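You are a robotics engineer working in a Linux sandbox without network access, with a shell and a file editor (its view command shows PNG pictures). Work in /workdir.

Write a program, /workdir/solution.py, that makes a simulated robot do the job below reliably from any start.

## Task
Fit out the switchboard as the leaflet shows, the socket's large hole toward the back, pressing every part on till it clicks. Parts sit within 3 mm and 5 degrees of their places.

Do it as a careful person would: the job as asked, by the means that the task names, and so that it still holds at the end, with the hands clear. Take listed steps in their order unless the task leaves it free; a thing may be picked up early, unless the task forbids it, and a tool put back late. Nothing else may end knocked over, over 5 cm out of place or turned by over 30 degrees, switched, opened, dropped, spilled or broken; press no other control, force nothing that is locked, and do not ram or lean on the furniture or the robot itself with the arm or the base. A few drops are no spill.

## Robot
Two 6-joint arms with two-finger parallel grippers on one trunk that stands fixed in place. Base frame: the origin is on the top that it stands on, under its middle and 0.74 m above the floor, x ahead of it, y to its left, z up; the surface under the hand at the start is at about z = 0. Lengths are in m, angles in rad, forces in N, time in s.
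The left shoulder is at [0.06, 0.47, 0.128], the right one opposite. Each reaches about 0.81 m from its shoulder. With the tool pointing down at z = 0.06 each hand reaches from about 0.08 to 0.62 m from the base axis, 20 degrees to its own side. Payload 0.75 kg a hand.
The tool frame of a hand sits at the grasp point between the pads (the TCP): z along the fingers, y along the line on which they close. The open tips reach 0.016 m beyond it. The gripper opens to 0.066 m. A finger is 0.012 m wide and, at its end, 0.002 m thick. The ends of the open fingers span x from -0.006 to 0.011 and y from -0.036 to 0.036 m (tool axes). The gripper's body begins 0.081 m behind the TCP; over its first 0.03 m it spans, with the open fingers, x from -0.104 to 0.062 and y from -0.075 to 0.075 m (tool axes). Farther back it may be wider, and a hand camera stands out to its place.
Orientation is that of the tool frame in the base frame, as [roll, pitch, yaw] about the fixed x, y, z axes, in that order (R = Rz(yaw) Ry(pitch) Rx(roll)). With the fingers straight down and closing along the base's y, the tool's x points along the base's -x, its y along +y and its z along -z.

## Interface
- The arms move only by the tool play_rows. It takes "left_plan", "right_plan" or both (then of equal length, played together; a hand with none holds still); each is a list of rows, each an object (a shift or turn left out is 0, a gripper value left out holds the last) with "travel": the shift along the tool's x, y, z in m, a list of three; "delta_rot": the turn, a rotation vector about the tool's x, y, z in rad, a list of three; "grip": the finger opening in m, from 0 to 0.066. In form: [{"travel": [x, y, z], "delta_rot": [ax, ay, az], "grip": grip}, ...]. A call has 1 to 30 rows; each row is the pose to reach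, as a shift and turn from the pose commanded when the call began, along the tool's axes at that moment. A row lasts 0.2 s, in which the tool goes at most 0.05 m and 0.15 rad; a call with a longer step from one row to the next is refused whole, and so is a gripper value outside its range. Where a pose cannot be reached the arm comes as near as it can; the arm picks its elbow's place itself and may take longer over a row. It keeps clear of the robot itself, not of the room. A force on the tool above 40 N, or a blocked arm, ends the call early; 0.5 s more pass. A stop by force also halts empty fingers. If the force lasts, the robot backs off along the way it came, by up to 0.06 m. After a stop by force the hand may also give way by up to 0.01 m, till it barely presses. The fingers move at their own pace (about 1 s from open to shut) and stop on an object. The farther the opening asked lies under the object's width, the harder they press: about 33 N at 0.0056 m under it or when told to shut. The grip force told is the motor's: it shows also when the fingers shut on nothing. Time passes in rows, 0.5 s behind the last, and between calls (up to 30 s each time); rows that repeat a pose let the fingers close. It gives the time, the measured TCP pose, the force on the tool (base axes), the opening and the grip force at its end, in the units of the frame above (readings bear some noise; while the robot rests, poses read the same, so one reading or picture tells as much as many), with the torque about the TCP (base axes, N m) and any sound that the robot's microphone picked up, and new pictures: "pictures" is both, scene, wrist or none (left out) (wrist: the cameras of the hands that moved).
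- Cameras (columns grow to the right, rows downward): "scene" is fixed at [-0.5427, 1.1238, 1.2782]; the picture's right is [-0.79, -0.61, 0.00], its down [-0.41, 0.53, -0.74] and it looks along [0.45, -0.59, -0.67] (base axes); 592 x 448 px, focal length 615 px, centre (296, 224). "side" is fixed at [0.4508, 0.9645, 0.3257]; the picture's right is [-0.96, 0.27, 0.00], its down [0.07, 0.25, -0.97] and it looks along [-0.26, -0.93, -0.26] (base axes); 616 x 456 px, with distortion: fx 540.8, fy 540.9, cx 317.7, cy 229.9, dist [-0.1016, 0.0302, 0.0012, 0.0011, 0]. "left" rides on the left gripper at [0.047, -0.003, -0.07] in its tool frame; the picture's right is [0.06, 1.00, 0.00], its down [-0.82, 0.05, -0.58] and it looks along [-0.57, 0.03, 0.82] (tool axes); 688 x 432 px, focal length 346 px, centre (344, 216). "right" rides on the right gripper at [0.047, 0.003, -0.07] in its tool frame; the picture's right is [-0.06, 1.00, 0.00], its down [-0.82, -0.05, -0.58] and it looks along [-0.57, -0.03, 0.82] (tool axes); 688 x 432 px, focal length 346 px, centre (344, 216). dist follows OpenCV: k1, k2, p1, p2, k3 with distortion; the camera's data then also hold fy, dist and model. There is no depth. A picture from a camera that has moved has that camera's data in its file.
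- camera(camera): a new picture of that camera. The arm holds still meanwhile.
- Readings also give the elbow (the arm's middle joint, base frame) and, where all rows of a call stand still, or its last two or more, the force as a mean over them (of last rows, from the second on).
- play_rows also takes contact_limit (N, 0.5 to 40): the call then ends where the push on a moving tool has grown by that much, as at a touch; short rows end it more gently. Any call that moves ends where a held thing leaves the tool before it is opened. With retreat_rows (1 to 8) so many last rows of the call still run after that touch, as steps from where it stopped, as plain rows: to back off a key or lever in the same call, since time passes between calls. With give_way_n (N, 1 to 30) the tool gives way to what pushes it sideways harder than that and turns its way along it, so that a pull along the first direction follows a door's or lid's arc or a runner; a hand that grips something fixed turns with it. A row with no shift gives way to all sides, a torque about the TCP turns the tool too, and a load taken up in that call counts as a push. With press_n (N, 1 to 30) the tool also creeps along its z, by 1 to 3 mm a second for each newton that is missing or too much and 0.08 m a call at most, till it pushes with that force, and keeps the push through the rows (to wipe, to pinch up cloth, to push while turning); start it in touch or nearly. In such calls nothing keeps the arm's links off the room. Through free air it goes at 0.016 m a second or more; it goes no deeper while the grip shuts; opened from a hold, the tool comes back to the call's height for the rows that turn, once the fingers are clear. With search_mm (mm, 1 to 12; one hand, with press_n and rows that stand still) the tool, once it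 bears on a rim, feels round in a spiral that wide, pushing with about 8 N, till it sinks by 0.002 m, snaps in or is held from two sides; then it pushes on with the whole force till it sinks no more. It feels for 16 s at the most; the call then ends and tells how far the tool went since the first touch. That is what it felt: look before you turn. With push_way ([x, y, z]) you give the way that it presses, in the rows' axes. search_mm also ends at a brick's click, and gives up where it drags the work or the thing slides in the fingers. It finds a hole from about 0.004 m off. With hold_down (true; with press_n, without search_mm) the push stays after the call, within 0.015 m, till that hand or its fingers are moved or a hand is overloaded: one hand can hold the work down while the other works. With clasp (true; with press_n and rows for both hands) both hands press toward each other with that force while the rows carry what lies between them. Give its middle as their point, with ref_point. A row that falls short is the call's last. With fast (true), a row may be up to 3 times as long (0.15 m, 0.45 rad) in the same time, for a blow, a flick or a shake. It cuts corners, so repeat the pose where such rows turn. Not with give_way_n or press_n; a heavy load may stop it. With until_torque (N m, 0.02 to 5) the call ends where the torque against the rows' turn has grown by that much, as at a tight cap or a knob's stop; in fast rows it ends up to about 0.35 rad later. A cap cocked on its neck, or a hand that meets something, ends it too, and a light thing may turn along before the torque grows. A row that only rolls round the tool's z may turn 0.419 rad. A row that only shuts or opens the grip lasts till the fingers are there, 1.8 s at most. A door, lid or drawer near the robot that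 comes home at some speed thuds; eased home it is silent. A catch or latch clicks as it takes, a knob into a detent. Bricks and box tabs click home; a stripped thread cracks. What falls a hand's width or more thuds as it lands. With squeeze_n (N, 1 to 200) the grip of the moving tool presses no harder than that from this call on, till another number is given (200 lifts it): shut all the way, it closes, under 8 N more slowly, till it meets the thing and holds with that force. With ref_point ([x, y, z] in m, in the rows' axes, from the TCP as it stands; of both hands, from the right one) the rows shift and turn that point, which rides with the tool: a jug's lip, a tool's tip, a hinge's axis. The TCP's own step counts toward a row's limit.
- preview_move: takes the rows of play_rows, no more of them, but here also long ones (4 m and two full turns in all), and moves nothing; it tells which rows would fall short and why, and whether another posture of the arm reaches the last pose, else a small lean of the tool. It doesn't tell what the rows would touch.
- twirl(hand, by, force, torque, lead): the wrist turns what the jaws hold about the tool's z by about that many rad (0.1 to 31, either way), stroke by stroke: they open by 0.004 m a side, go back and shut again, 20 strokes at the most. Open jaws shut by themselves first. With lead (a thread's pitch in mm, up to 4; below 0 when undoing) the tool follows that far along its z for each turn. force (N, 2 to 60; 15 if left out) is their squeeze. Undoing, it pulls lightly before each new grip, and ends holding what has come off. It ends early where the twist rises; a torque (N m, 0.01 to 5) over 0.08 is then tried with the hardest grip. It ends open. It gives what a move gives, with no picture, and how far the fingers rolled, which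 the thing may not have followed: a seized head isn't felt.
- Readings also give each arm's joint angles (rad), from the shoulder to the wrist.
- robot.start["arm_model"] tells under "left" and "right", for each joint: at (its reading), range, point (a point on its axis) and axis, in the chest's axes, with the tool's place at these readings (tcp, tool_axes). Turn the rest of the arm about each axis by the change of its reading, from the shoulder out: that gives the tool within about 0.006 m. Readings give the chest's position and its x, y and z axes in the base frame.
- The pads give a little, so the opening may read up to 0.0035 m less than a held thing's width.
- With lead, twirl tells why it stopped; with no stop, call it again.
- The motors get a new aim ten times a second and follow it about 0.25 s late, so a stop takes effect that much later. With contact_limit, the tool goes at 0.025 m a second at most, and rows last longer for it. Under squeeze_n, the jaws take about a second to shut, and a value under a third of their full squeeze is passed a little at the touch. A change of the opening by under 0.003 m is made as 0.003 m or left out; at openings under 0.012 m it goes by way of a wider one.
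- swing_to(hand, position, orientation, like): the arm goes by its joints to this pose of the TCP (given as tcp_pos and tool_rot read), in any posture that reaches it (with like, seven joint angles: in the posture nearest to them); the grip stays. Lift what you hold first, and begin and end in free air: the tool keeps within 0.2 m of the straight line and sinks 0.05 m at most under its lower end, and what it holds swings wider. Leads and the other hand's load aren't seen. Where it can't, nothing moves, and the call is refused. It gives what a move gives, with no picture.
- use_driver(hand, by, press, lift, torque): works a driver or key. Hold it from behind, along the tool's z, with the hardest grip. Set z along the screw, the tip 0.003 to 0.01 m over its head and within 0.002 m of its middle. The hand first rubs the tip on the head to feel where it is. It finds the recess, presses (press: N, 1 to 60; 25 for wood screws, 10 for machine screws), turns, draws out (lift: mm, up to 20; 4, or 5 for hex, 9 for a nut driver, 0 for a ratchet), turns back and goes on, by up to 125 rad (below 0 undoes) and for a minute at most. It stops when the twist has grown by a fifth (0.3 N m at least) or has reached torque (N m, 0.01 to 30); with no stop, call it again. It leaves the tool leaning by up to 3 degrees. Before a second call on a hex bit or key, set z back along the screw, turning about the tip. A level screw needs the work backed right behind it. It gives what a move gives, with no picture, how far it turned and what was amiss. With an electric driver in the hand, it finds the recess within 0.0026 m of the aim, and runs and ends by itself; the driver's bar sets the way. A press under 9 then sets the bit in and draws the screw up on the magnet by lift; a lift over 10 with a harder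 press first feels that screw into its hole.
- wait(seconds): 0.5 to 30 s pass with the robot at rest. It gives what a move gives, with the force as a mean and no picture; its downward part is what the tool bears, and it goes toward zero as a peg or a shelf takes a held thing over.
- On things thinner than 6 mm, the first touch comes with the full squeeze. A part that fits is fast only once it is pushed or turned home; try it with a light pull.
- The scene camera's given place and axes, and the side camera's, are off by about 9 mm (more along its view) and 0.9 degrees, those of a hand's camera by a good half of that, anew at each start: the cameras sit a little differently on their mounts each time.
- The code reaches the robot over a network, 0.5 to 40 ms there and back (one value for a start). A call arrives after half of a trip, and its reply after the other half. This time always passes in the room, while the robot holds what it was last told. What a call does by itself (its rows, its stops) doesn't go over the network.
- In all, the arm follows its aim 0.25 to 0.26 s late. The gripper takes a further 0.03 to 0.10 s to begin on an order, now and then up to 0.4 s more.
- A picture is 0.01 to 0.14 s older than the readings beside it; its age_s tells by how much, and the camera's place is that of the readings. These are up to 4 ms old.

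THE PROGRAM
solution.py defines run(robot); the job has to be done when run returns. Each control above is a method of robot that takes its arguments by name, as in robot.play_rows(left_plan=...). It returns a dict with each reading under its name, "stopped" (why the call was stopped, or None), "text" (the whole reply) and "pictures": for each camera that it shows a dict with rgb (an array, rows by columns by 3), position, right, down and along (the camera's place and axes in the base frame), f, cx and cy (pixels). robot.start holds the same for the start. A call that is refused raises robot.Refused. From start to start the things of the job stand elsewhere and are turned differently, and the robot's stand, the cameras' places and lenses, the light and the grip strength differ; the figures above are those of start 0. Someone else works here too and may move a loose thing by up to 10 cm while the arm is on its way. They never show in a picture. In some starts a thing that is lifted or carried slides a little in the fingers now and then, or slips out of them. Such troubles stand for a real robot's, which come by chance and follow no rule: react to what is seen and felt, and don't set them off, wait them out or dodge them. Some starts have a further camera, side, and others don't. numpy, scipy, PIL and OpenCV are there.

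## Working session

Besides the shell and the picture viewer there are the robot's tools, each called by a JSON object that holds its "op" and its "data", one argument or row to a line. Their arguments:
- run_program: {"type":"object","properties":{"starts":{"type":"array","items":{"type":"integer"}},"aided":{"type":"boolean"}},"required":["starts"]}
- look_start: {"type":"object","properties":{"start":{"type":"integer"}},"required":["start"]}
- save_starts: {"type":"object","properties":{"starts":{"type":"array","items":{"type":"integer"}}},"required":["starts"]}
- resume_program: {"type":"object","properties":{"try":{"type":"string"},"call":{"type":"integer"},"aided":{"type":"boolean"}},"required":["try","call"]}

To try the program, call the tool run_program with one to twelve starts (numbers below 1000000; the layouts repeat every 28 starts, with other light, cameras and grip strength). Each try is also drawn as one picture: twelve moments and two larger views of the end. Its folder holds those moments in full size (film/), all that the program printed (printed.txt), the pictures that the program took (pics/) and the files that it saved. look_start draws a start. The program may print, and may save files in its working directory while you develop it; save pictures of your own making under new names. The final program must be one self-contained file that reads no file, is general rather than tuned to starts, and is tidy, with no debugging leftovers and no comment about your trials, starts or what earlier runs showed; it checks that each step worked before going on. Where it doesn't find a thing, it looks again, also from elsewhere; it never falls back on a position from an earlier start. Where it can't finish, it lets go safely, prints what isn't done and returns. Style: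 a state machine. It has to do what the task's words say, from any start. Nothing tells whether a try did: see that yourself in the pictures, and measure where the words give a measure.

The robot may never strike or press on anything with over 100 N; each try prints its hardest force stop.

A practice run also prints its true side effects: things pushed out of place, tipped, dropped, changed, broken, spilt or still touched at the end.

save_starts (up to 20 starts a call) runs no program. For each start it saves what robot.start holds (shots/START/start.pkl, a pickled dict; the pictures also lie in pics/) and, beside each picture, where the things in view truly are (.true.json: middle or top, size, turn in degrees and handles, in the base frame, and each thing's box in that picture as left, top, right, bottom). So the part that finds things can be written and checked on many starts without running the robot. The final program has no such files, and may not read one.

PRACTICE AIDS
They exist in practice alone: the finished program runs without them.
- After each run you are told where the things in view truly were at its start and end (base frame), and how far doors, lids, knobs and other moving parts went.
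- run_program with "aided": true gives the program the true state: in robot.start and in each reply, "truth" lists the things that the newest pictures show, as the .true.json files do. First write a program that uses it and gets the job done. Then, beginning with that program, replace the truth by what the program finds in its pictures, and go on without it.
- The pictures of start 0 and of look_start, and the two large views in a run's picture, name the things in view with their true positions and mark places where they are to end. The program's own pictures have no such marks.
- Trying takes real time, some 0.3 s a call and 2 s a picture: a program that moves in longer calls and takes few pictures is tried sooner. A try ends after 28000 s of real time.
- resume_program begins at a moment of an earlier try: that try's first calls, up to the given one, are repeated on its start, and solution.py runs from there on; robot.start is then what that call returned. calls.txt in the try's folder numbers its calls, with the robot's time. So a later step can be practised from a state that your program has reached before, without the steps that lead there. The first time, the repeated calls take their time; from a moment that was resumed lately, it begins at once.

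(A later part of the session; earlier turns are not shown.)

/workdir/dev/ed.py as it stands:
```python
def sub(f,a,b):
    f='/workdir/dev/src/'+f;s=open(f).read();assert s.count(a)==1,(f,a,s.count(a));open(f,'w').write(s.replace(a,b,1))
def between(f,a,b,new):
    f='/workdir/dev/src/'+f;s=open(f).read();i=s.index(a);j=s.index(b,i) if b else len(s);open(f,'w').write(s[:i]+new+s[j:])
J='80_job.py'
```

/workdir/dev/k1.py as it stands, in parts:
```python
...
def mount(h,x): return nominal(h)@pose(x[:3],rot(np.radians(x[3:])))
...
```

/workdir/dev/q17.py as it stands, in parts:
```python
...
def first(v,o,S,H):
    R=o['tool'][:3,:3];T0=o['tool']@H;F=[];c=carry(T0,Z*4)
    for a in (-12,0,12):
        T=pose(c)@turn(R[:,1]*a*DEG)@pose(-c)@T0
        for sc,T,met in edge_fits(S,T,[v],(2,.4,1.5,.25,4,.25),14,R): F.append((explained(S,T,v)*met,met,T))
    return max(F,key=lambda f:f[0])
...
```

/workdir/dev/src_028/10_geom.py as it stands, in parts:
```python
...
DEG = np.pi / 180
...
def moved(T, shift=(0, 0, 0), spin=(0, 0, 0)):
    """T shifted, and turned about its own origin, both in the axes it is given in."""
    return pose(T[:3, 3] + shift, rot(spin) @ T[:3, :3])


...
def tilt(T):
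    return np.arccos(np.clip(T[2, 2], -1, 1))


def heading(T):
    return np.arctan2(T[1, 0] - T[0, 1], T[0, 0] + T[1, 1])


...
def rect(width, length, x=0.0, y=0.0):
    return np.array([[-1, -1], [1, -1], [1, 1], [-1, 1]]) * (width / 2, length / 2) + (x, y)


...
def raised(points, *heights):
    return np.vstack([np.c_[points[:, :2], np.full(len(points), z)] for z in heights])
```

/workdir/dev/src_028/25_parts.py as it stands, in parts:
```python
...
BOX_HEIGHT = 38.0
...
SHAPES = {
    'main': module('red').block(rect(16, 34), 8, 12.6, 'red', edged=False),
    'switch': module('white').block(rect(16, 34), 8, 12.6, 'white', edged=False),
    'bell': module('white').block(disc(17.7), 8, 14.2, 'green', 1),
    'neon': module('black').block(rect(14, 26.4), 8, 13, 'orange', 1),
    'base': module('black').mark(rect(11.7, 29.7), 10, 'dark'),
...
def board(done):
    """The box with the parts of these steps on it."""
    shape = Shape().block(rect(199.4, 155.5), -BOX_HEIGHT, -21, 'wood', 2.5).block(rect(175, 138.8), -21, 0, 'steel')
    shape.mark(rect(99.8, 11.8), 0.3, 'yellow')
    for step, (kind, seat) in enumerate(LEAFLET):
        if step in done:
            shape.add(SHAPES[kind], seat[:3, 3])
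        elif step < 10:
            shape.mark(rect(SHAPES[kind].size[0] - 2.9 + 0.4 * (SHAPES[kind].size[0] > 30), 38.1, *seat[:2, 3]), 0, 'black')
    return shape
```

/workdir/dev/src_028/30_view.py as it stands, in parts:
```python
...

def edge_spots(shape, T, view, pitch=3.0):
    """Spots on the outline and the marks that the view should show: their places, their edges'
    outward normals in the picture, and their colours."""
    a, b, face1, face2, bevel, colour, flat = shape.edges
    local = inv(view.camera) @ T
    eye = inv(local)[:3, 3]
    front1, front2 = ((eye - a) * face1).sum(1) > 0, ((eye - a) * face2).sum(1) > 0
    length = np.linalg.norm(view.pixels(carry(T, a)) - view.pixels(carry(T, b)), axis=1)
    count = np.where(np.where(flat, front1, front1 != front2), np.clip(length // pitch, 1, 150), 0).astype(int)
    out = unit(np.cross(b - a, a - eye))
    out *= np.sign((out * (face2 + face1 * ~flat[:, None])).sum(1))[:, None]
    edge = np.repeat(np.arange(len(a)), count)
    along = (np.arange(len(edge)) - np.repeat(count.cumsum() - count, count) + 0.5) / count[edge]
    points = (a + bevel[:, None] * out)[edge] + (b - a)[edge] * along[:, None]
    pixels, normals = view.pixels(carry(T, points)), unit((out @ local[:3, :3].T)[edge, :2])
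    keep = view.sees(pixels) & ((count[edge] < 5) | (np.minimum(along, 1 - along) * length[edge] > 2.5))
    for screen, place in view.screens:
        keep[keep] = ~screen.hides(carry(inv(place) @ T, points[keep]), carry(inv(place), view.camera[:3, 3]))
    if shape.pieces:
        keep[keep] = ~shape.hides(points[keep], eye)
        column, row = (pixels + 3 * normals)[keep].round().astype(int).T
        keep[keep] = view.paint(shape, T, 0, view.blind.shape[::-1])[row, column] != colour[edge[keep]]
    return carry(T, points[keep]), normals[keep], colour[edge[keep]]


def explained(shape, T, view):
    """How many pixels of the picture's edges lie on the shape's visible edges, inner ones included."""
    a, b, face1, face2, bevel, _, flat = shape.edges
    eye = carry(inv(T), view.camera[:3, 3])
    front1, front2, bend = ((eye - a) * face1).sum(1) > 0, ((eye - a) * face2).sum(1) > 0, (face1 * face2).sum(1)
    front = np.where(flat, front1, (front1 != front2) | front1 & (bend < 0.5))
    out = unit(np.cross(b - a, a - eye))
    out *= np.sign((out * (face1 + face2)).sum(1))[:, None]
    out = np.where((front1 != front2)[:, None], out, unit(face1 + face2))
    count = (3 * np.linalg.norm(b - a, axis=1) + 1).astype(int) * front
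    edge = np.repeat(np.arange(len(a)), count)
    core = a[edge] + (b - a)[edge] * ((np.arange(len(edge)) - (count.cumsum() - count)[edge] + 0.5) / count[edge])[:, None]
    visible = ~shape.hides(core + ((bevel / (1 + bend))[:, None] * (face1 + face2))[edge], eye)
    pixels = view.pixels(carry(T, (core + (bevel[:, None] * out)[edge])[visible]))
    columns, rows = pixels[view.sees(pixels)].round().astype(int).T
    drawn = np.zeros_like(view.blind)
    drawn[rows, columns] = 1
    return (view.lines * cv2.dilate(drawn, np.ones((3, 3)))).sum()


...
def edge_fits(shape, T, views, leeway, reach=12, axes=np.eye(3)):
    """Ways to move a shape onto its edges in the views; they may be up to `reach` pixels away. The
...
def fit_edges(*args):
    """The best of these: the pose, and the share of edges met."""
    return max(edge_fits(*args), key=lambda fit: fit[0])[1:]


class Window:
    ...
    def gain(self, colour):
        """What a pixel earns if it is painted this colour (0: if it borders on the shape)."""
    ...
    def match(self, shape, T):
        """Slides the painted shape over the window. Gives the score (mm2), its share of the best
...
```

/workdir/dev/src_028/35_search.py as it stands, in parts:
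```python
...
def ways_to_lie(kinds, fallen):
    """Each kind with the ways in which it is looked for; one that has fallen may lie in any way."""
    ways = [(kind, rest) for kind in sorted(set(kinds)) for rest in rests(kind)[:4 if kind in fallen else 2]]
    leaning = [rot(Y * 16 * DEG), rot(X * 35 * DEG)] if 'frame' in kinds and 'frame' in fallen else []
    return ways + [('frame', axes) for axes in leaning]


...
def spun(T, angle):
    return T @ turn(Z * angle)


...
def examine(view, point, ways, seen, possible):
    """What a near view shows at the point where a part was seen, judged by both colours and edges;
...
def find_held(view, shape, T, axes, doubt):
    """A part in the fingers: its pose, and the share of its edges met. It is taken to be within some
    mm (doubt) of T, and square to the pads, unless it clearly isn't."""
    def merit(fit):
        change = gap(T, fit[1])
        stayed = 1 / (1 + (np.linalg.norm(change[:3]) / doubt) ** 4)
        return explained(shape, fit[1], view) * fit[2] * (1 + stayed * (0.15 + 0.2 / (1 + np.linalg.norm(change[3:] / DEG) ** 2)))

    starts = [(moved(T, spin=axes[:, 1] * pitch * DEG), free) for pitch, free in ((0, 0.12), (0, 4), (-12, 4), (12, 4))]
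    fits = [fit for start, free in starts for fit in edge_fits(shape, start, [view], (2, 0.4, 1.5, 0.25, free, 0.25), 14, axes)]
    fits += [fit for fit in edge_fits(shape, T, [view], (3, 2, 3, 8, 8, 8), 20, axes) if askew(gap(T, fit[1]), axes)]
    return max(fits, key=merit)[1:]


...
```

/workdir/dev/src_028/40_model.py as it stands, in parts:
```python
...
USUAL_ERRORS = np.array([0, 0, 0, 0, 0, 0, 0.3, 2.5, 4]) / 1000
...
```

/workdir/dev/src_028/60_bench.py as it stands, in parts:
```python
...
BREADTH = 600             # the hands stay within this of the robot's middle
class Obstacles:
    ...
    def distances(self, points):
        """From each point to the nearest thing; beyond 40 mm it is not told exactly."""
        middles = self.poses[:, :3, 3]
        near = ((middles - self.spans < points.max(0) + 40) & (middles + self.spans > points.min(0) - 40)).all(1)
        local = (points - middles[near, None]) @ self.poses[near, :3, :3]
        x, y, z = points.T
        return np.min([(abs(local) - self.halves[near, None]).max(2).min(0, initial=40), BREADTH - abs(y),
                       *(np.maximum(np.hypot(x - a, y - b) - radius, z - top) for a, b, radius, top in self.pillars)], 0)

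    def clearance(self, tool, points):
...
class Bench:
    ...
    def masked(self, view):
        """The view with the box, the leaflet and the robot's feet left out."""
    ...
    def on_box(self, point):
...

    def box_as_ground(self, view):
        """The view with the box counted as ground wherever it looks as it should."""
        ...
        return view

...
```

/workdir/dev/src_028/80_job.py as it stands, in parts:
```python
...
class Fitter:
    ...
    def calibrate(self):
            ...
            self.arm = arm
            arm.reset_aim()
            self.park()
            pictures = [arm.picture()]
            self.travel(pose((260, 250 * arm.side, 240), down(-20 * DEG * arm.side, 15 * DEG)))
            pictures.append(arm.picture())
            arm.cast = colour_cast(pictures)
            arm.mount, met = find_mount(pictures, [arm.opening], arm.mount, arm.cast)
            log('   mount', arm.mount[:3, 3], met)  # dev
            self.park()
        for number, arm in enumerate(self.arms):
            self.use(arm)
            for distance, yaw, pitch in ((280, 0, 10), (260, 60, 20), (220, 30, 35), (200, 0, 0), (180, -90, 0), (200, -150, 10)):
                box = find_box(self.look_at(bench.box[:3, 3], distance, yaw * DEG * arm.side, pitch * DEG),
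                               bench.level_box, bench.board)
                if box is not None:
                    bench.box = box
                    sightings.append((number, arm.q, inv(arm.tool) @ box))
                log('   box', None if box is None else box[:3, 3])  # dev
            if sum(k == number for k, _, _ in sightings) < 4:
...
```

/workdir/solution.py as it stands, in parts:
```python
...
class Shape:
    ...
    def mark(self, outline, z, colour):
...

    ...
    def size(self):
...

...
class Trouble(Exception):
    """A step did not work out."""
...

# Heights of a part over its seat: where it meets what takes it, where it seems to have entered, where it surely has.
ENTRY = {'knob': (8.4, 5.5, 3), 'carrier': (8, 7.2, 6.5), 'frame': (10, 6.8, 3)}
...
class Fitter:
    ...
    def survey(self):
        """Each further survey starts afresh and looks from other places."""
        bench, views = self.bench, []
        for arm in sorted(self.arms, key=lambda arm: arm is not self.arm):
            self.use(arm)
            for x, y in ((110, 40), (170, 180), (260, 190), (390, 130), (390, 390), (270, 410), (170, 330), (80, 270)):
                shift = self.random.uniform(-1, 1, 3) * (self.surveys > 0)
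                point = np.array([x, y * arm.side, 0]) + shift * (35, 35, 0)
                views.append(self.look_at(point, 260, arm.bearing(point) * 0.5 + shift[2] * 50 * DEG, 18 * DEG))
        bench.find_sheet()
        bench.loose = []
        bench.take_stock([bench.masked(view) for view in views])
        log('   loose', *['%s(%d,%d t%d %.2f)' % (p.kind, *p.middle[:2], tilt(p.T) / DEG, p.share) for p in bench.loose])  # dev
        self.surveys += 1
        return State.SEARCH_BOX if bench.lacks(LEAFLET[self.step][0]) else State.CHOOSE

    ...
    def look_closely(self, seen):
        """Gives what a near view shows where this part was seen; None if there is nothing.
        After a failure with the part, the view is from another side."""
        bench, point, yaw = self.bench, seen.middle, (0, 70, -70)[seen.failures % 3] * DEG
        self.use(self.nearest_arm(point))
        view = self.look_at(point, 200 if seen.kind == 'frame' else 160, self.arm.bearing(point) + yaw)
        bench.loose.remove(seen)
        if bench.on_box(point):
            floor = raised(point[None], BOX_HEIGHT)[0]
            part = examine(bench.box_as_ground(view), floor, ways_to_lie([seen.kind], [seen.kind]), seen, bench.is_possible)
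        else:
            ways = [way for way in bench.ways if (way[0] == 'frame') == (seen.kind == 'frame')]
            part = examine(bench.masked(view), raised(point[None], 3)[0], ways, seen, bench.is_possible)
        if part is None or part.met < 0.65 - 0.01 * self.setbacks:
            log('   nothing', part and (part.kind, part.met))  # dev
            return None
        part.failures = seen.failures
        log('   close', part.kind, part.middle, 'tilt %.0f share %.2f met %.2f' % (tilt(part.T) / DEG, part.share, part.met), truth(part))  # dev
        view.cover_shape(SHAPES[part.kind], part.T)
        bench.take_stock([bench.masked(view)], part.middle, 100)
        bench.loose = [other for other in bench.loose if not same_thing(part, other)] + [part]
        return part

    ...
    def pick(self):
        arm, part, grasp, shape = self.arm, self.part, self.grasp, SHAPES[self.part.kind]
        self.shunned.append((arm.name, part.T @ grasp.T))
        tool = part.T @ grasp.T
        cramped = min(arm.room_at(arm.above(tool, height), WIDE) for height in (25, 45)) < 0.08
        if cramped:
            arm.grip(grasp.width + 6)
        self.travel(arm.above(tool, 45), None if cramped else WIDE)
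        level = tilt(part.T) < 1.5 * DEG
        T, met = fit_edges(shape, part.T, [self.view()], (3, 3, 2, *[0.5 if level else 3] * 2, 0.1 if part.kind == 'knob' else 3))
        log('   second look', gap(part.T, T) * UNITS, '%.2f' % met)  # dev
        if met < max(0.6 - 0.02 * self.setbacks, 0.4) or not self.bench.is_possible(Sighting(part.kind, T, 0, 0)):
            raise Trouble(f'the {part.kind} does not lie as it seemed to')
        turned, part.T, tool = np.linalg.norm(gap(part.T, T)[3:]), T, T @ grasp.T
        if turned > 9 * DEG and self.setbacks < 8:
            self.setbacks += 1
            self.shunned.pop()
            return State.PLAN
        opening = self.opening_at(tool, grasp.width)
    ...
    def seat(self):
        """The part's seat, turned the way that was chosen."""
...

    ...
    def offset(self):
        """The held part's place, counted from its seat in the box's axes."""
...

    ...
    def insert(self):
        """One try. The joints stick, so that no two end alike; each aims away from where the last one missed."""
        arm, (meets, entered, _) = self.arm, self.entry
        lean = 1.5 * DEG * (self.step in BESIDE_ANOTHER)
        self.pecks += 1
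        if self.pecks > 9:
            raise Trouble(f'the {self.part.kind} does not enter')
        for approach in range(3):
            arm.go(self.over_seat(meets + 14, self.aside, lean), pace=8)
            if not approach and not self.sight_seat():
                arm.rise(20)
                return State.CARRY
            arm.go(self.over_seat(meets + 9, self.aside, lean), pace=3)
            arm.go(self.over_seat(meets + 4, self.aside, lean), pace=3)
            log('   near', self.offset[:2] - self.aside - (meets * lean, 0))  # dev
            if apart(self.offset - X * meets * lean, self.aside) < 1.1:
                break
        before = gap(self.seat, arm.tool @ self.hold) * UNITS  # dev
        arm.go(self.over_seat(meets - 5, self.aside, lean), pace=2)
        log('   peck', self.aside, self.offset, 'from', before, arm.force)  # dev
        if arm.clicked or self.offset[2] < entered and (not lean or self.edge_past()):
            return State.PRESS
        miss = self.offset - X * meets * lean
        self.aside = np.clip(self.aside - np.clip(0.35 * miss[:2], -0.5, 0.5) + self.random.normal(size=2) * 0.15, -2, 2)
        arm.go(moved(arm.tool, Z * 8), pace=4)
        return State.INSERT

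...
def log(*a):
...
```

```bash
cd /workdir/dev; python3 - <<'E'
from ed import *
sub(J,"""            log('   near', self.offset[:2] - self.aside - (meets * lean, 0))  # dev
""","""            log('   near', self.offset[:2] - self.aside - (meets * lean, 0))  # dev
            if self.offset[2] > meets + 15:
                self.setbacks += 5
                raise Trouble(f'something is in the way of the {self.part.kind}')
""")
E
cat build.py; cat lint.py; python3 build.py; python3 lint.py u; wc /workdir/solution.py; awk '{print length}' /workdir/solution.py | sort -n | tail -30 | tr '\n' ' '; cat src/10_geom.py src/20_shape.py src/40_model.py
```

```text
import sys,glob
s=''.join(open(f).read() for f in sorted(glob.glob('/workdir/dev/src/*.py')))
if len(sys.argv)>1: s=s.replace('def run(robot)','def main(robot)')+open('/workdir/dev/rec.py').read()+''.join(open('/workdir/dev/'+f).read() for f in sys.argv[1:] if f!='dev')
else: s=''.join(l for l in s.splitlines(True) if not l.rstrip().endswith('# dev')).rstrip()+'\n'
compile(s,'solution.py','exec')
open('/workdir/solution.py','w').write(s)
import ast,builtins,sys
s=open('/workdir/solution.py').read();t=ast.parse(s);defd=set(dir(builtins));attrs=set()
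for n in ast.walk(t):
    if isinstance(n,(ast.FunctionDef,ast.ClassDef)): defd.add(n.name);attrs.add(n.name)
    if isinstance(n,ast.arg): defd.add(n.arg)
    if isinstance(n,ast.Name) and isinstance(n.ctx,ast.Store): defd.add(n.id);attrs.add(n.id)
    if isinstance(n,ast.alias): defd.add((n.asname or n.name).split('.')[0])
    if isinstance(n,ast.ExceptHandler): defd.add(n.name)
    if isinstance(n,ast.Attribute) and isinstance(n.ctx,ast.Store): attrs.add(n.attr)
used={n.id for n in ast.walk(t) if isinstance(n,ast.Name) and isinstance(n.ctx,ast.Load)}|{n.attr for n in ast.walk(t) if isinstance(n,ast.Attribute) and isinstance(n.ctx,ast.Load)}
for n in ast.walk(t):
    if isinstance(n,ast.Name) and n.id not in defd: print('undefined',n.id,n.lineno)
    if isinstance(n,ast.Attribute) and isinstance(n.value,(ast.Name,ast.Attribute)) and getattr(n.value,'id',getattr(n.value,'attr',0)) in('self','arm','bench','view','part','State') and n.attr not in attrs: print('no attr',n.attr,n.lineno)
if len(sys.argv)>1: print('unused',sorted(a for a in attrs if a not in used))
unused ['_', '__init__', 'align', 'calibrate', 'choose', 'finish', 'insert', 'inspect', 'pick', 'plan', 'press', 'recover', 'search', 'search_box', 'survey', 'tamp', 'verify']
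 1930 11867 93973 /workdir/solution.py
118 118 118 118 118 118 118 119 119 119 120 120 120 120 121 121 121 121 121 122 123 123 124 124 124 125 128 130 130 130 """Fits out the switchboard: ten modules, the knob, the fuse carrier and two frames.

Everything is found in the hand cameras by matching simple 3-D models to the pictures.
Lengths are in mm, angles in rad, poses are 4 x 4 matrices.
"""
import itertools
import math
from contextlib import suppress
from dataclasses import dataclass
from enum import Enum, auto
from functools import cache, cached_property

import cv2
import numpy as np
from scipy import ndimage
from scipy.optimize import least_squares
from scipy.spatial.transform import Rotation

DEG = np.pi / 180
X, Y, Z = np.eye(3)


# ---------------------------------------------------------------- geometry

def rot(vector):
    return cv2.Rodrigues(np.asarray(vector, float))[0]


def rotvec(matrix):
    return Rotation.from_matrix(matrix).as_rotvec()


def unit(v):
    return v / (np.linalg.norm(v, axis=-1, keepdims=True) + 1e-12)


def pose(position=(0, 0, 0), axes=None):
    T = np.eye(4)
    T[:3, 3] = position
    if axes is not None:
        T[:3, :3] = axes
    return T


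def turn(vector):
    return pose(axes=rot(vector))


def inv(T):
    return pose(-T[:3, :3].T @ T[:3, 3], T[:3, :3].T)


def carry(T, points):
    return points @ T[:3, :3].T + T[:3, 3]


def moved(T, shift=(0, 0, 0), spin=(0, 0, 0)):
    """T shifted, and turned about its own origin, both in the axes it is given in."""
    return pose(T[:3, 3] + shift, rot(spin) @ T[:3, :3])


def gap(A, B):
    """The shift and turn that take pose A to pose B."""
    return np.r_[B[:3, 3] - A[:3, 3], rotvec(B[:3, :3] @ A[:3, :3].T)]


def tilt(T):
    return np.arccos(np.clip(T[2, 2], -1, 1))


def heading(T):
    return np.arctan2(T[1, 0] - T[0, 1], T[0, 0] + T[1, 1])


def apart(a, b):
    """The distance between two points, seen from above."""
    return np.hypot(a[0] - b[0], a[1] - b[1])


def lattice(low, high, pitch):
    steps = [np.linspace(a, b, int(np.ceil(abs(b - a) / pitch)) + 1) for a, b in zip(low, high)]
    return np.stack(np.meshgrid(*steps), -1).reshape(-1, len(steps))


def rect(width, length, x=0.0, y=0.0):
    return np.array([[-1, -1], [1, -1], [1, 1], [-1, 1]]) * (width / 2, length / 2) + (x, y)


def disc(diameter, x=0.0, y=0.0, corners=20):
    a = np.arange(corners) * 2 * np.pi / corners
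    return np.c_[np.cos(a), np.sin(a)] * diameter / 2 + (x, y)


def raised(points, *heights):
    return np.vstack([np.c_[points[:, :2], np.full(len(points), z)] for z in heights])


# ---------------------------------------------------------------- models

# Colours as (log red/green, log blue/green, log green): mean, and spread.
COLOURS = {
    'table': ((-0.165, -0.13, 4.85), (0.035, 0.04, 0.33)),
    'board': ((-0.165, 0.27, 4.45), (0.05, 0.06, 0.30)),
    'white': ((0.02, -0.05, 5.25), (0.04, 0.045, 0.28)),
    'ivory': ((0.035, -0.13, 5.25), (0.04, 0.05, 0.28)),
    'grey': ((0.0, 0.0, 4.95), (0.035, 0.035, 0.22)),
    'steel': ((0.0, 0.0, 4.85), (0.04, 0.05, 0.38)),
    'chrome': ((0.0, 0.02, 5.1), (0.05, 0.06, 0.45)),
    'black': ((-0.02, 0.02, 3.70), (0.055, 0.085, 0.40)),
    'dark': ((-0.02, 0.02, 3.50), (0.06, 0.09, 0.35)),
    'red': ((0.82, -0.07, 4.35), (0.22, 0.08, 0.45)),
    'orange': ((0.50, -0.70, 4.75), (0.12, 0.24, 0.30)),
    'gold': ((0.16, -0.45, 4.80), (0.045, 0.12, 0.42)),
    'yellow': ((0.15, -1.10, 5.05), (0.05, 0.24, 0.28)),
    'green': ((-0.68, -0.44, 4.85), (0.19, 0.10, 0.32)),
    'wood': ((0.19, -0.13, 4.30), (0.08, 0.08, 0.28)),
}
PALETTE = list(COLOURS)


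class Shape:
    """A thing made of convex blocks and flat marks, stacked along its z axis."""

    def __init__(self):
        self.pieces = []   # corners, colour, whether it is a flat mark
        self.solids = []   # face normals, face offsets
        self.lines = []    # two ends, the two faces' normals, bevel, colour, whether flat

    def block(self, outline, low, high, colour, bevel=0.0, edged=True):
        sides = self._normals(outline)
        self.pieces.append((raised(outline, low, high), PALETTE.index(colour), False))
        self.solids.append((np.vstack([sides, Z, -Z]), np.r_[(sides[:, :2] * outline).sum(1), high, -low]))
        return self.walls(outline, low, high, colour, bevel) if edged else self

    def walls(self, outline, low, high, colour, bevel=0.0):
        """The edges of a block, or of a hole if the outline runs clockwise."""
        sides = self._normals(outline)
        before = np.roll(sides, 1, 0)
        mitre = (sides + before) / (1 + (sides * before).sum(1, keepdims=True))
        core = outline - bevel * mitre[:, :2]
        lower, upper = raised(core, low + bevel), raised(core, high - bevel)
        for i in range(len(core)):
            self.lines += [(upper[i - 1], upper[i], Z, before[i], bevel, colour, False),
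                           (lower[i - 1], lower[i], -Z, before[i], bevel, colour, False),
                           (lower[i], upper[i], before[i], sides[i], bevel, colour, False)]
        return self

    def mark(self, outline, z, colour):
        corners = raised(outline, z + 0.01)
        self.pieces.append((corners, PALETTE.index(colour), True))
        for a, b, side in zip(corners, np.roll(corners, -1, 0), self._normals(outline)):
            self.lines.append((a, b, Z, side, 0.0, colour, True))
        return self

    def add(self, other, shift):
        self.pieces += [(corners + shift, *rest) for corners, *rest in other.pieces]
        self.solids += [(normals, offsets + normals @ shift) for normals, offsets in other.solids]
        self.lines += [(a + shift, b + shift, *rest) for a, b, *rest in other.lines]

    @staticmethod
    def _normals(outline):
        d = np.roll(outline, -1, 0) - outline
        return unit(np.c_[d[:, 1], -d[:, 0], np.zeros(len(d))])

    @cached_property
    def edges(self):
        *geometry, colours, flat = zip(*self.lines)
        return [np.array(column) for column in (*geometry, [PALETTE.index(c) for c in colours], flat)]

    @cached_property
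    def corners(self):
        return np.vstack([corners for corners, _, _ in self.pieces])

    @cached_property
    def middle(self):
        return (self.corners.min(0) + self.corners.max(0)) / 2

    @cached_property
    def size(self):
        return np.ptp(self.corners, axis=0)

    @cached_property
    def bounds(self):
        """The lowest and highest corner of each block."""
        return [(corners.min(0), corners.max(0)) for corners, _, flat in self.pieces if not flat]

    def hides(self, points, eye):
        """Which points cannot be seen from the eye (both in the shape's frame)."""
        hidden = np.zeros(len(points), bool)
        for normals, offsets in self.solids:
            pace = (eye - points) @ normals.T
            reach = (offsets - 0.2 - points @ normals.T) / np.where(abs(pace) < 1e-9, 1e-9, pace)
            enter = np.where(pace < 0, reach, 0).max(1)
            hidden |= np.where(pace >= 0, reach, 1).min(1) > np.maximum(enter, 0)
        return hidden


# ---------------------------------------------------------------- the arm's geometry

LINKS = ((-Z, (0, 0, 0)), (Y, (60, 0, 300)), (Y, (0, 0, 300)), (-Z, (0, 0, 0)), (Y, (0, 0, 0)), (-Z, (0, 0, 200)))
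WIDE = 66.0   # the gripper's full opening
TIP = 16.8    # how far the fingertips reach beyond the TCP
# Three edges of a finger in the tool frame, y counted from the finger's inner face, and their outward side.
FINGER_EDGES = (((6.03, -0.11, 16.84), (-1.6, -0.17, 16.77), (0, -1, 1)),
                ((8.32, 2.18, 16.0), (15.56, 17.92, -20.0), (1, 0, 1)),
                ((-1.6, -0.17, 16.77), (-22.38, 5.67, -40.0), (0, -1, 0)))
GRIP_MOTOR = np.array([-106.0, 0, -122])   # its far end, in the tool frame
HAND_BODY = np.vstack([lattice((*low, 12), (*high, 12), pitch) for low, high, pitch in (
    ((-24, -75, -105), (24, 75, -60), 25), ((-106, -28, -150), (-20, 28, -95), 30),
    ((20, -25, -110), (64, 25, -72), 25), ((-35, -35, -230), (35, 35, -140), 45))])


def link_frames(shoulder, q):
    """The frames of the six joints and of the tool."""
    frames, T = [], pose(shoulder)
    for (axis, link), angle in zip(LINKS, q):
        frames.append(T @ turn(axis * angle))
        T = frames[-1] @ pose(link)
    return frames + [T]


def joints_for(shoulder, T):
    """The joint angles, elbow up, for a tool pose; None if it is out of reach."""
    x, y, z = (T[:3, 3] - 200 * T[:3, 2] - shoulder).tolist()
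    out, upper, bend = math.hypot(x, y), math.hypot(60, 300), math.atan2(60, 300)
    cosine = (upper ** 2 + out ** 2 + z ** 2 - 300 ** 2) / (2 * upper * math.hypot(out, z))
    if abs(cosine) > 1:
        return None
    way, lean = math.atan2(y, x), math.atan2(out, z) - math.acos(cosine)
    fore = math.atan2(out - upper * math.sin(lean), z - upper * math.cos(lean))
    a, b, c, d = math.cos(way), math.sin(way), math.cos(fore), math.sin(fore)
    R = np.dot(((a * c, b * c, -d), (-b, a, 0), (a * d, b * d, c)), T[:3, :3]).tolist()
    return np.array([-way, lean - bend, fore - lean + bend, -math.atan2(R[1][2], R[0][2]),
                     math.acos(min(max(R[2][2], -1), 1)), -math.atan2(R[2][1], -R[2][0])])


def gravity_torques(q):
    """Roughly what the arm's own weight puts on each joint, in N m."""
    frames = link_frames((0, 0, 0), q)
    at = np.array([T[:3, 3] for T in frames]) / 1000
    masses = (((at[1] + at[2]) / 2, 0.8, 2), ((at[2] + at[4]) / 2, 0.7, 3), (0.55 * at[4] + 0.45 * at[6], 0.7, 6))
    axes = np.array([T[:3, :3] @ axis for T, (axis, _) in zip(frames, LINKS)])
    return sum(9.81 * kg * (np.cross(Z, centre - at[:6]) * axes).sum(1) * (np.arange(6) < joints)
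               for centre, kg, joints in masses)


def finger_edges(opening):
    return [(np.array(a) * (1, side, 1) + Y * side * opening / 2, np.array(b) * (1, side, 1) + Y * side * opening / 2,
             np.array(out) * (1, side, 1)) for side in (-1, 1) for a, b, out in FINGER_EDGES]


def cover_fingers(view, tool, opening):
    finger = ((8.5, 0, 17), (-2, -0.3, 17), (-26, 6.5, -50), (8.5, 3, 17), (15.6, 18, -20), (0, 40, -40))
    behind = ((15.6, 18, -20), (-26, 6.5, -50), (15.6, 120, -20), (-26, 120, -50))
    for side, outline in itertools.product((-1, 1), (finger, behind)):
        view.cover(carry(tool, np.array(outline) * (1, side, 1) + Y * side * opening / 2))


def find_mount(pictures, openings, mount, cast):
    """The camera's true pose on the hand, told by where the pictures show the fingers."""
    views = [View(picture, np.eye(4), cast) for picture in pictures]
    fingers, tool = Shape(), inv(mount)
    for a, b, out in finger_edges(np.mean(openings)):
        a, b = carry(tool, np.array([a, b]))
        fingers.lines.append((a, b, unit(-a), tool[:3, :3] @ out, 0.0, 'black', True))
    points, normals, _ = edge_spots(fingers, np.eye(4), views[0], 12)
    shifts = np.array(list(itertools.product(np.arange(-15, 15.1), np.arange(-15, 15.1), range(-24, 25, 3))))
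    pixels = views[0].pixels(points + shifts[:, None])
    light = np.log(np.mean([cv2.blur(view.rgb.max(2), (3, 3)) for view in views], axis=0) + 12)
    inside, outside = (ndimage.map_coordinates(light, (pixels + k * normals).T[::-1], order=0, mode='nearest')
                       for k in (-4, 4))
    T = pose(shifts[np.clip(outside - inside, -1, 0.8).sum(0).argmax()])
    T, met = fit_edges(fingers, T, views, (5, 5, 5, 0.6, 0.6, 0.6), 8)
    return mount @ inv(T), met


USUAL_ERRORS = np.array([0, 0, 0, 0, 0, 0, 0.3, 2.5, 4]) / 1000


def misreading(q, errors):
    """How far the joints truly are from their readings: errors[:6], and a sag of errors[6:] per N m."""
    return errors[:6] + np.r_[0, errors[6:9], errors[8], 0] * gravity_torques(q)


def true_tool(shoulder, q, errors):
    return link_frames(shoulder, q + misreading(q, errors))[-1]


def find_joint_errors(shoulders, sightings):
    """Each arm's errors under which all sightings (arm's number, joint angles, box in the tool frame)
    show one level box. Gives them with the worst disagreement left, which is usually under 3."""
    spread = np.array([20, 10, 15, 50, 30, 40, 1, 2, 2]) / 1000

    def misses(x):
        box, errors = pose((x[0], x[1], BOX_HEIGHT), rot(Z * x[2])), x[3:].reshape(-1, 9)
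        seen = np.array([gap(box, true_tool(shoulders[k], q, errors[k]) @ T) for k, q, T in sightings])
        return np.r_[(seen * (1, 1, 1, 150, 150, 150)).ravel() / 0.4, ((errors - USUAL_ERRORS) / spread).ravel()]

    k, q, T = sightings[0]
    first = true_tool(shoulders[k], q, USUAL_ERRORS) @ T
    fit = least_squares(misses, np.r_[first[:2, 3], heading(first), np.tile(USUAL_ERRORS, len(shoulders))], x_scale='jac')
    return fit.x[3:].reshape(-1, 9), abs(fit.fun).max() / 2


@cache
def hand_points(opening):
    """Points all over the hand, in the tool frame; a fourth column holds the margin that each needs."""
    points = []
    for z in (TIP, 12, 6, -2, -10, -20, -32, -45):
        back, front, thick, margin = (np.interp(z, (-45, -20, TIP), values) for values in
                                      ((-24, -15, -1.6), (24, 15.6, 7.5), (28, 18, 2.4), (8, 4, 0)))
        for x, y in lattice((back, opening / 2), (front, opening / 2 + thick), 12):
            points += [(x, y, z, margin), (x, -y, z, margin)]
    return np.vstack([points, HAND_BODY])
```

```bash
cd /workdir/dev; grep -n -v "# dev$" src/*.py | awk -F: '{l=$0; sub(/^[^:]*:[^:]*:/,"",l); if (length(l)>120) print length(l) " " $0}'
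```

```text
121 src/25_parts.py:45:    ('socket', -2, -1, 0), ('switch', -0.5, -1, 0), ('switch', 0.5, -1, 0), ('switch', 1.5, -1, 0), ('bell', 2.5, -1, 0),
124 src/25_parts.py:58:            shape.mark(rect(SHAPES[kind].size[0] - 2.9 + 0.4 * (SHAPES[kind].size[0] > 30), 38.1, *seat[:2, 3]), 0, 'black')
123 src/30_view.py:135:    core = a[edge] + (b - a)[edge] * ((np.arange(len(edge)) - (count.cumsum() - count)[edge] + 0.5) / count[edge])[:, None]
123 src/30_view.py:160:        slope = np.linalg.norm(profile[:, 5:-3] - profile[:, 3:-5], axis=2) / np.sqrt(profile[:, 4:-4].mean(2) / 100 + 0.2)
121 src/30_view.py:262:        scores = sum(cv2.matchTemplate(self.gain(colour), ((canvas == colour) & border).astype(np.float32), cv2.TM_CCORR)
125 src/35_search.py:112:    for large, weight, blur, level in [(True, gold, 30, 0.06)] + 2 * [(False, (1 - view.ground) * (1 - 0.7 * gold), 7, 0.5)]:
130 src/35_search.py:198:        return explained(shape, fit[1], view) * fit[2] * (1 + stayed * (0.15 + 0.2 / (1 + np.linalg.norm(change[3:] / DEG) ** 2)))
128 src/35_search.py:201:    fits = [fit for start, free in starts for fit in edge_fits(shape, start, [view], (2, 0.4, 1.5, 0.25, free, 0.25), 14, axes)]
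124 src/35_search.py:211:    return max(ways, key=lambda way: window.match(SHAPES[way[0]], spun(T, way[1] * np.pi / 2))[0] + 50 * (way == (kind, 0)))
122 src/40_model.py:104:    fit = least_squares(misses, np.r_[first[:2, 3], heading(first), np.tile(USUAL_ERRORS, len(shoulders))], x_scale='jac')
121 src/60_bench.py:27:                       *(np.maximum(np.hypot(x - a, y - b) - radius, z - top) for a, b, radius, top in self.pillars)], 0)
130 src/80_job.py:145:            for distance, yaw, pitch in ((280, 0, 10), (260, 60, 20), (220, 30, 35), (200, 0, 0), (180, -90, 0), (200, -150, 10)):
121 src/80_job.py:224:            self.part = min(parts, key=lambda part: (part.failures // 2, not bench.on_box(part.middle), part is not own))
124 src/80_job.py:247:            part = examine(bench.box_as_ground(view), floor, ways_to_lie([seen.kind], [seen.kind]), seen, bench.is_possible)
130 src/80_job.py:311:        T, met = fit_edges(shape, part.T, [self.view()], (3, 3, 2, *[0.5 if level else 3] * 2, 0.1 if part.kind == 'knob' else 3))
121 src/80_job.py:493:        self.aside = np.clip(self.aside - np.clip(0.35 * miss[:2], -0.5, 0.5) + self.random.normal(size=2) * 0.15, -2, 2)
```

```bash
cd /workdir/dev; python3 - <<'E'
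from ed import *
sub('10_geom.py','''"""Fits out the switchboard: ten modules, the knob, the fuse carrier and two frames.

Everything is found in the hand cameras by matching simple 3-D models to the pictures.
Lengths are in mm, angles in rad, poses are 4 x 4 matrices.
"""''','''"""Fits out the switchboard: ten modules, the knob, the fuse carrier and two frames, in the leaflet's order.

Everything is found in the hand cameras by matching simple 3-D models to the pictures. The arms misread
their own poses, so their errors are first learnt from views of the box. Then each part is looked at from
near by, picked up (and set down again if it has to be stood up, turned or passed to the other hand),
lowered into its seat and pushed till it clicks. The state machine is the class Fitter, at the end.

Lengths are in mm, angles in rad, poses are 4 x 4 matrices.
"""''')
sub('25_parts.py','''    ('socket', -2, -1, 0), ('switch', -0.5, -1, 0), ('switch', 0.5, -1, 0), ('switch', 1.5, -1, 0), ('bell', 2.5, -1, 0),
    ('knob', 2, 1, 11), ('carrier', -1.5, 1, 10), ('frame', 0, 1, 0), ('frame', 0, -1, 0))]''','''    ('socket', -2, -1, 0), ('switch', -0.5, -1, 0), ('switch', 0.5, -1, 0), ('switch', 1.5, -1, 0),
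    ('bell', 2.5, -1, 0), ('knob', 2, 1, 11), ('carrier', -1.5, 1, 10), ('frame', 0, 1, 0), ('frame', 0, -1, 0))]
POCKET_WIDTHS = {'regulator': 41.7, 'socket': 41.7, **dict.fromkeys(('main', 'base', 'neon', 'switch', 'bell'), 19.2)}''')
sub('25_parts.py','''        elif step < 10:
            shape.mark(rect(SHAPES[kind].size[0] - 2.9 + 0.4 * (SHAPES[kind].size[0] > 30), 38.1, *seat[:2, 3]), 0, 'black')''','''        elif kind in POCKET_WIDTHS:
            shape.mark(rect(POCKET_WIDTHS[kind], 38.1, *seat[:2, 3]), 0, 'black')''')
sub('30_view.py','''    edge = np.repeat(np.arange(len(a)), count)
    along = (np.arange(len(edge)) - np.repeat(count.cumsum() - count, count) + 0.5) / count[edge]
''','''    edge, along = spread_along(count)
''')
sub('30_view.py','''    count = (3 * np.linalg.norm(b - a, axis=1) + 1).astype(int) * front
    edge = np.repeat(np.arange(len(a)), count)
    core = a[edge] + (b - a)[edge] * ((np.arange(len(edge)) - (count.cumsum() - count)[edge] + 0.5) / count[edge])[:, None]
''','''    edge, along = spread_along((3 * np.linalg.norm(b - a, axis=1) + 1).astype(int) * front)
    core = a[edge] + (b - a)[edge] * along[:, None]
''')
sub('30_view.py','''def edge_spots(shape, T, view, pitch=3.0):''','''def spread_along(count):
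    """For so many spots on each edge: each spot's edge, and its share of the way along it."""
    edge = np.repeat(np.arange(len(count)), count)
    return edge, (np.arange(len(edge)) - (count.cumsum() - count)[edge] + 0.5) / count[edge]


def edge_spots(shape, T, view, pitch=3.0):''')
sub('30_view.py','''        slope = np.linalg.norm(profile[:, 5:-3] - profile[:, 3:-5], axis=2) / np.sqrt(profile[:, 4:-4].mean(2) / 100 + 0.2)
''','''        grain = np.sqrt(profile[:, 4:-4].mean(2) / 100 + 0.2)
        slope = np.linalg.norm(profile[:, 5:-3] - profile[:, 3:-5], axis=2) / grain
''')
sub('30_view.py','''        scores = sum(cv2.matchTemplate(self.gain(colour), ((canvas == colour) & border).astype(np.float32), cv2.TM_CCORR)
''','''        scores = sum(cv2.matchTemplate(self.gain(colour), np.float32((canvas == colour) & border), cv2.TM_CCORR)
''')
sub('35_search.py','''    for large, weight, blur, level in [(True, gold, 30, 0.06)] + 2 * [(False, (1 - view.ground) * (1 - 0.7 * gold), 7, 0.5)]:
''','''    frames, others = (True, gold, 30, 0.06), (False, (1 - view.ground) * (1 - 0.7 * gold), 7, 0.5)
    for large, weight, blur, level in (frames, others, others):
''')
sub('35_search.py','''        return explained(shape, fit[1], view) * fit[2] * (1 + stayed * (0.15 + 0.2 / (1 + np.linalg.norm(change[3:] / DEG) ** 2)))
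''','''        unturned = 1 / (1 + np.linalg.norm(change[3:] / DEG) ** 2)
        return explained(shape, fit[1], view) * fit[2] * (1 + stayed * (0.15 + 0.2 * unturned))
''')
sub('35_search.py','''    starts = [(moved(T, spin=axes[:, 1] * pitch * DEG), free) for pitch, free in ((0, 0.12), (0, 4), (-12, 4), (12, 4))]
    fits = [fit for start, free in starts for fit in edge_fits(shape, start, [view], (2, 0.4, 1.5, 0.25, free, 0.25), 14, axes)]
''','''    fits = []
    for pitch, free in ((0, 0.12), (0, 4), (-12, 4), (12, 4)):
        start = moved(T, spin=axes[:, 1] * pitch * DEG)
        fits += edge_fits(shape, start, [view], (2, 0.4, 1.5, 0.25, free, 0.25), 14, axes)
''')
sub('35_search.py','''    return max(ways, key=lambda way: window.match(SHAPES[way[0]], spun(T, way[1] * np.pi / 2))[0] + 50 * (way == (kind, 0)))''','''    scores = [window.match(SHAPES[other], spun(T, quarters * np.pi / 2))[0] + 50 * (other == kind and not quarters)
              for other, quarters in ways]
    return ways[np.argmax(scores)]''')
sub('40_model.py','''    fit = least_squares(misses, np.r_[first[:2, 3], heading(first), np.tile(USUAL_ERRORS, len(shoulders))], x_scale='jac')
''','''    guess = np.r_[first[:2, 3], heading(first), np.tile(USUAL_ERRORS, len(shoulders))]
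    fit = least_squares(misses, guess, x_scale='jac')
''')
sub('60_bench.py','''        return np.min([(abs(local) - self.halves[near, None]).max(2).min(0, initial=40), BREADTH - abs(y),
                       *(np.maximum(np.hypot(x - a, y - b) - radius, z - top) for a, b, radius, top in self.pillars)], 0)
''','''        pillars = [np.maximum(np.hypot(x - a, y - b) - radius, z - top) for a, b, radius, top in self.pillars]
        return np.min([(abs(local) - self.halves[near, None]).max(2).min(0, initial=40), BREADTH - abs(y), *pillars], 0)
''')
sub(J,'''            for distance, yaw, pitch in ((280, 0, 10), (260, 60, 20), (220, 30, 35), (200, 0, 0), (180, -90, 0), (200, -150, 10)):
''','''            for distance, yaw, pitch in BOX_VIEWS:
''')
sub(J,'''            for x, y in ((110, 40), (170, 180), (260, 190), (390, 130), (390, 390), (270, 410), (170, 330), (80, 270)):
''','''            for x, y in SURVEY_POINTS:
''')
sub(J,'''# Heights of a part over its seat''','''# Each hand's views of the box (distance, and yaw and pitch in degrees), and the points of its half of the table.
BOX_VIEWS = ((280, 0, 10), (260, 60, 20), (220, 30, 35), (200, 0, 0), (180, -90, 0), (200, -150, 10))
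SURVEY_POINTS = ((110, 40), (170, 180), (260, 190), (390, 130), (390, 390), (270, 410), (170, 330), (80, 270))
# Heights of a part over its seat''')
sub(J,'''            self.part = min(parts, key=lambda part: (part.failures // 2, not bench.on_box(part.middle), part is not own))
''','''            self.part = min(parts, key=lambda one: (one.failures // 2, not bench.on_box(one.middle), one is not own))
''')
sub(J,'''            floor = raised(point[None], BOX_HEIGHT)[0]
            part = examine(bench.box_as_ground(view), floor, ways_to_lie([seen.kind], [seen.kind]), seen, bench.is_possible)
        else:
            ways = [way for way in bench.ways if (way[0] == 'frame') == (seen.kind == 'frame')]
            part = examine(bench.masked(view), raised(point[None], 3)[0], ways, seen, bench.is_possible)
''','''            view, floor, ways = bench.box_as_ground(view), BOX_HEIGHT, ways_to_lie([seen.kind], [seen.kind])
        else:
            view, floor = bench.masked(view), 3
            ways = [way for way in bench.ways if (way[0] == 'frame') == (seen.kind == 'frame')]
        part = examine(view, np.r_[point[:2], floor], ways, seen, bench.is_possible)
''')
sub(J,'''        level = tilt(part.T) < 1.5 * DEG
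        T, met = fit_edges(shape, part.T, [self.view()], (3, 3, 2, *[0.5 if level else 3] * 2, 0.1 if part.kind == 'knob' else 3))
''','''        tip, spin = 0.5 if tilt(part.T) < 1.5 * DEG else 3, 0.1 if part.kind == 'knob' else 3
        T, met = fit_edges(shape, part.T, [self.view()], (3, 3, 2, tip, tip, spin))
''')
sub(J,'''        miss = self.offset - X * meets * lean
        self.aside = np.clip(self.aside - np.clip(0.35 * miss[:2], -0.5, 0.5) + self.random.normal(size=2) * 0.15, -2, 2)
''','''        away = np.clip(-0.35 * (self.offset - X * meets * lean)[:2], -0.5, 0.5)
        self.aside = np.clip(self.aside + away + self.random.normal(size=2) * 0.15, -2, 2)
''')
E
python3 - <<'E'
import sys;sys.path.insert(0,'/workdir/dev')
from lib import *
print({k:round(SHAPES[k].size[0] - 2.9 + 0.4 * (SHAPES[k].size[0] > 30),2) for k in POCKET_WIDTHS},POCKET_WIDTHS)
E
python3 build.py; python3 lint.py u; awk 'length>120' ../solution.py; cat rec.py
```

```text
{'regulator': np.float64(41.7), 'socket': np.float64(41.7), 'main': np.float64(19.2), 'base': np.float64(19.2), 'neon': np.float64(19.2), 'switch': np.float64(19.2), 'bell': np.float64(19.2)} {'regulator': 41.7, 'socket': 41.7, 'main': 19.2, 'base': 19.2, 'neon': 19.2, 'switch': 19.2, 'bell': 19.2}
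unused ['_', '__init__', 'align', 'calibrate', 'choose', 'finish', 'insert', 'inspect', 'pick', 'plan', 'press', 'recover', 'search', 'search_box', 'survey', 'tamp', 'verify']


# ---- development only ----
import pickle, time, traceback, os, copy
UNITS = np.array([1, 1, 1, 57.3, 57.3, 57.3])
NAMES={'red main switch':'main','white switch module':'switch','green bell push':'bell','orange neon indicator':'neon','black fuse base':'base','grey fan regulator':'regulator','three pin socket module':'socket','black regulator knob':'knob','china fuse carrier':'carrier','gold cover frame':'frame'}
RESUME = None
STOP_AT = lambda f, s: time.time() - T0 > 4200
class Recorder:
    def __init__(s, robot):
        s._r = robot; s.start = robot.start; s.Refused = robot.Refused; s.last = robot.start; s.seen = robot.start.get('truth', [])
        s._f = open('log.pkl', 'wb'); s.n = 0; s.base = 0; s.put('start', {}, robot.start)
    def put(s, name, k, r):
        r = dict(r)
        if 'pictures' in r: r['pictures'] = {c: {**p, 'rgb': cv2.imencode('.png', p['rgb'])[1]} for c, p in r['pictures'].items() if c in ('left', 'right')}
        r['wall'] = time.time(); r['call'] = s.base + s.n; pickle.dump((name, k, r), s._f); s._f.flush(); s.n += 1
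    def __getattr__(s, name):
        def call(**k):
            r = getattr(s._r, name)(**k)
            if name != 'preview_move': s.put(name, k, r); s.last = r
            if r.get('truth'): s.seen = r['truth']
            return r
        return call
_log = None
def log(*a):
    global _log
    if _log is None: _log = open('notes.txt', 'w'); np.set_printoptions(suppress=True, linewidth=200, precision=1)
    _print('[%d]' % (REC.base + REC.n - 1), *a, file=_log, flush=True)
_print = print
def truth(part):
    c = [t for t in REC.seen if t['name'] in NAMES]
    if not c: return ''
    t = min(c, key=lambda t: np.linalg.norm(np.array(t['centre']) * 1e3 - part.middle))
    return '| true %s %s t%d y%d' % (NAMES[t['name']], np.array(t['centre']) * 1e3 - part.middle, t['tilt'], t['yaw'])
T0 = time.time()
def checkpoint(f, state):
    log('==', state.name, f.step, LEAFLET[f.step][0], f.arm.name, 't=%.0f wall=%.0f' % (REC.last.get('t', 0), time.time() - T0))
    os.makedirs('states', exist_ok=True)
    d = {k: v for k, v in vars(f).items() if k not in ('robot', 'arms', 'arm', 'bench', 'part', 'planner', 'grasp')}
    pickle.dump(dict(state=state.name, f=d, arms=[{k: v for k, v in vars(a).items() if k != 'robot'} for a in f.arms], arm=f.arms.index(f.arm),
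        bench={k: v for k, v in vars(f.bench).items() if k != 'loose'}, loose=[vars(p) for p in f.bench.loose], part=f.part and vars(f.part),
        index=f.bench.loose.index(f.part) if f.part in f.bench.loose else None, grasp=f.grasp and vars(f.grasp)), open('states/%d_%s.pkl' % (REC.base + REC.n - 1, state.name), 'wb'))
    if STOP_AT and STOP_AT(f, state): raise KeyboardInterrupt
def restore(robot, path):
    d = pickle.load(open(path, 'rb')); f = Fitter.__new__(Fitter); f.robot = robot; vars(f).update(d['f']); f.arms = []
    for v in d['arms']: a = Arm.__new__(Arm); vars(a).update(v); a.robot = robot; f.arms.append(a)
    f.arm = f.arms[d['arm']]; f.bench = Bench([a.shoulder for a in f.arms]); vars(f.bench).update(d['bench']); f.bench.loose = [Sighting(**v) for v in d['loose']]
    f.part = f.bench.loose[d['index']] if d['index'] is not None else d['part'] and Sighting(**d['part']); f.grasp = d['grasp'] and Grasp(**d['grasp'])
    f.planner = f.part and Planner(f.bench, f.arms, f.part, f.step, f.shunned)
    return f, State[d['state']]
def run(robot):
    global REC
    REC = Recorder(robot)
    try:
        if RESUME:
            REC.base = int(os.path.basename(RESUME).split('_')[0]); f, state = restore(REC, RESUME); resumed(f, state)
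        else: main(REC)
    except KeyboardInterrupt: pass
    except Exception:
        log(traceback.format_exc()); print(traceback.format_exc()[-600:])
def resumed(f, state): f.run(state)
def moves(*a):
    with open('moves.pkl', 'ab') as f: pickle.dump((REC.base + REC.n - 1, *a), f)
```

```bash
cd /workdir/dev; grep -h "   mount" ../runs/02[4-8]_*/notes.txt | awk '{print $NF}' | sort -n | awk '{a[NR]=$1} END {print NR, a[1], a[2], a[3], a[int(NR/2)], a[NR]}'
```

```text
90 0.8859232674274761 0.8868369803793169 0.8905503239580901 0.9706875968712748 0.9900149538703099
```

```bash
cd /workdir/dev; python3 - <<'E'
from ed import *
sub(J,'''            log('   mount', arm.mount[:3, 3], met)  # dev
''','''            log('   mount', arm.mount[:3, 3], met)  # dev
            if met < 0.6 - 0.03 * self.setbacks:
                raise Trouble(f'the {arm.name} camera does not see the fingers')
''')
E
python3 build.py dev; python3 lint.py
```

```text
(no output)
```

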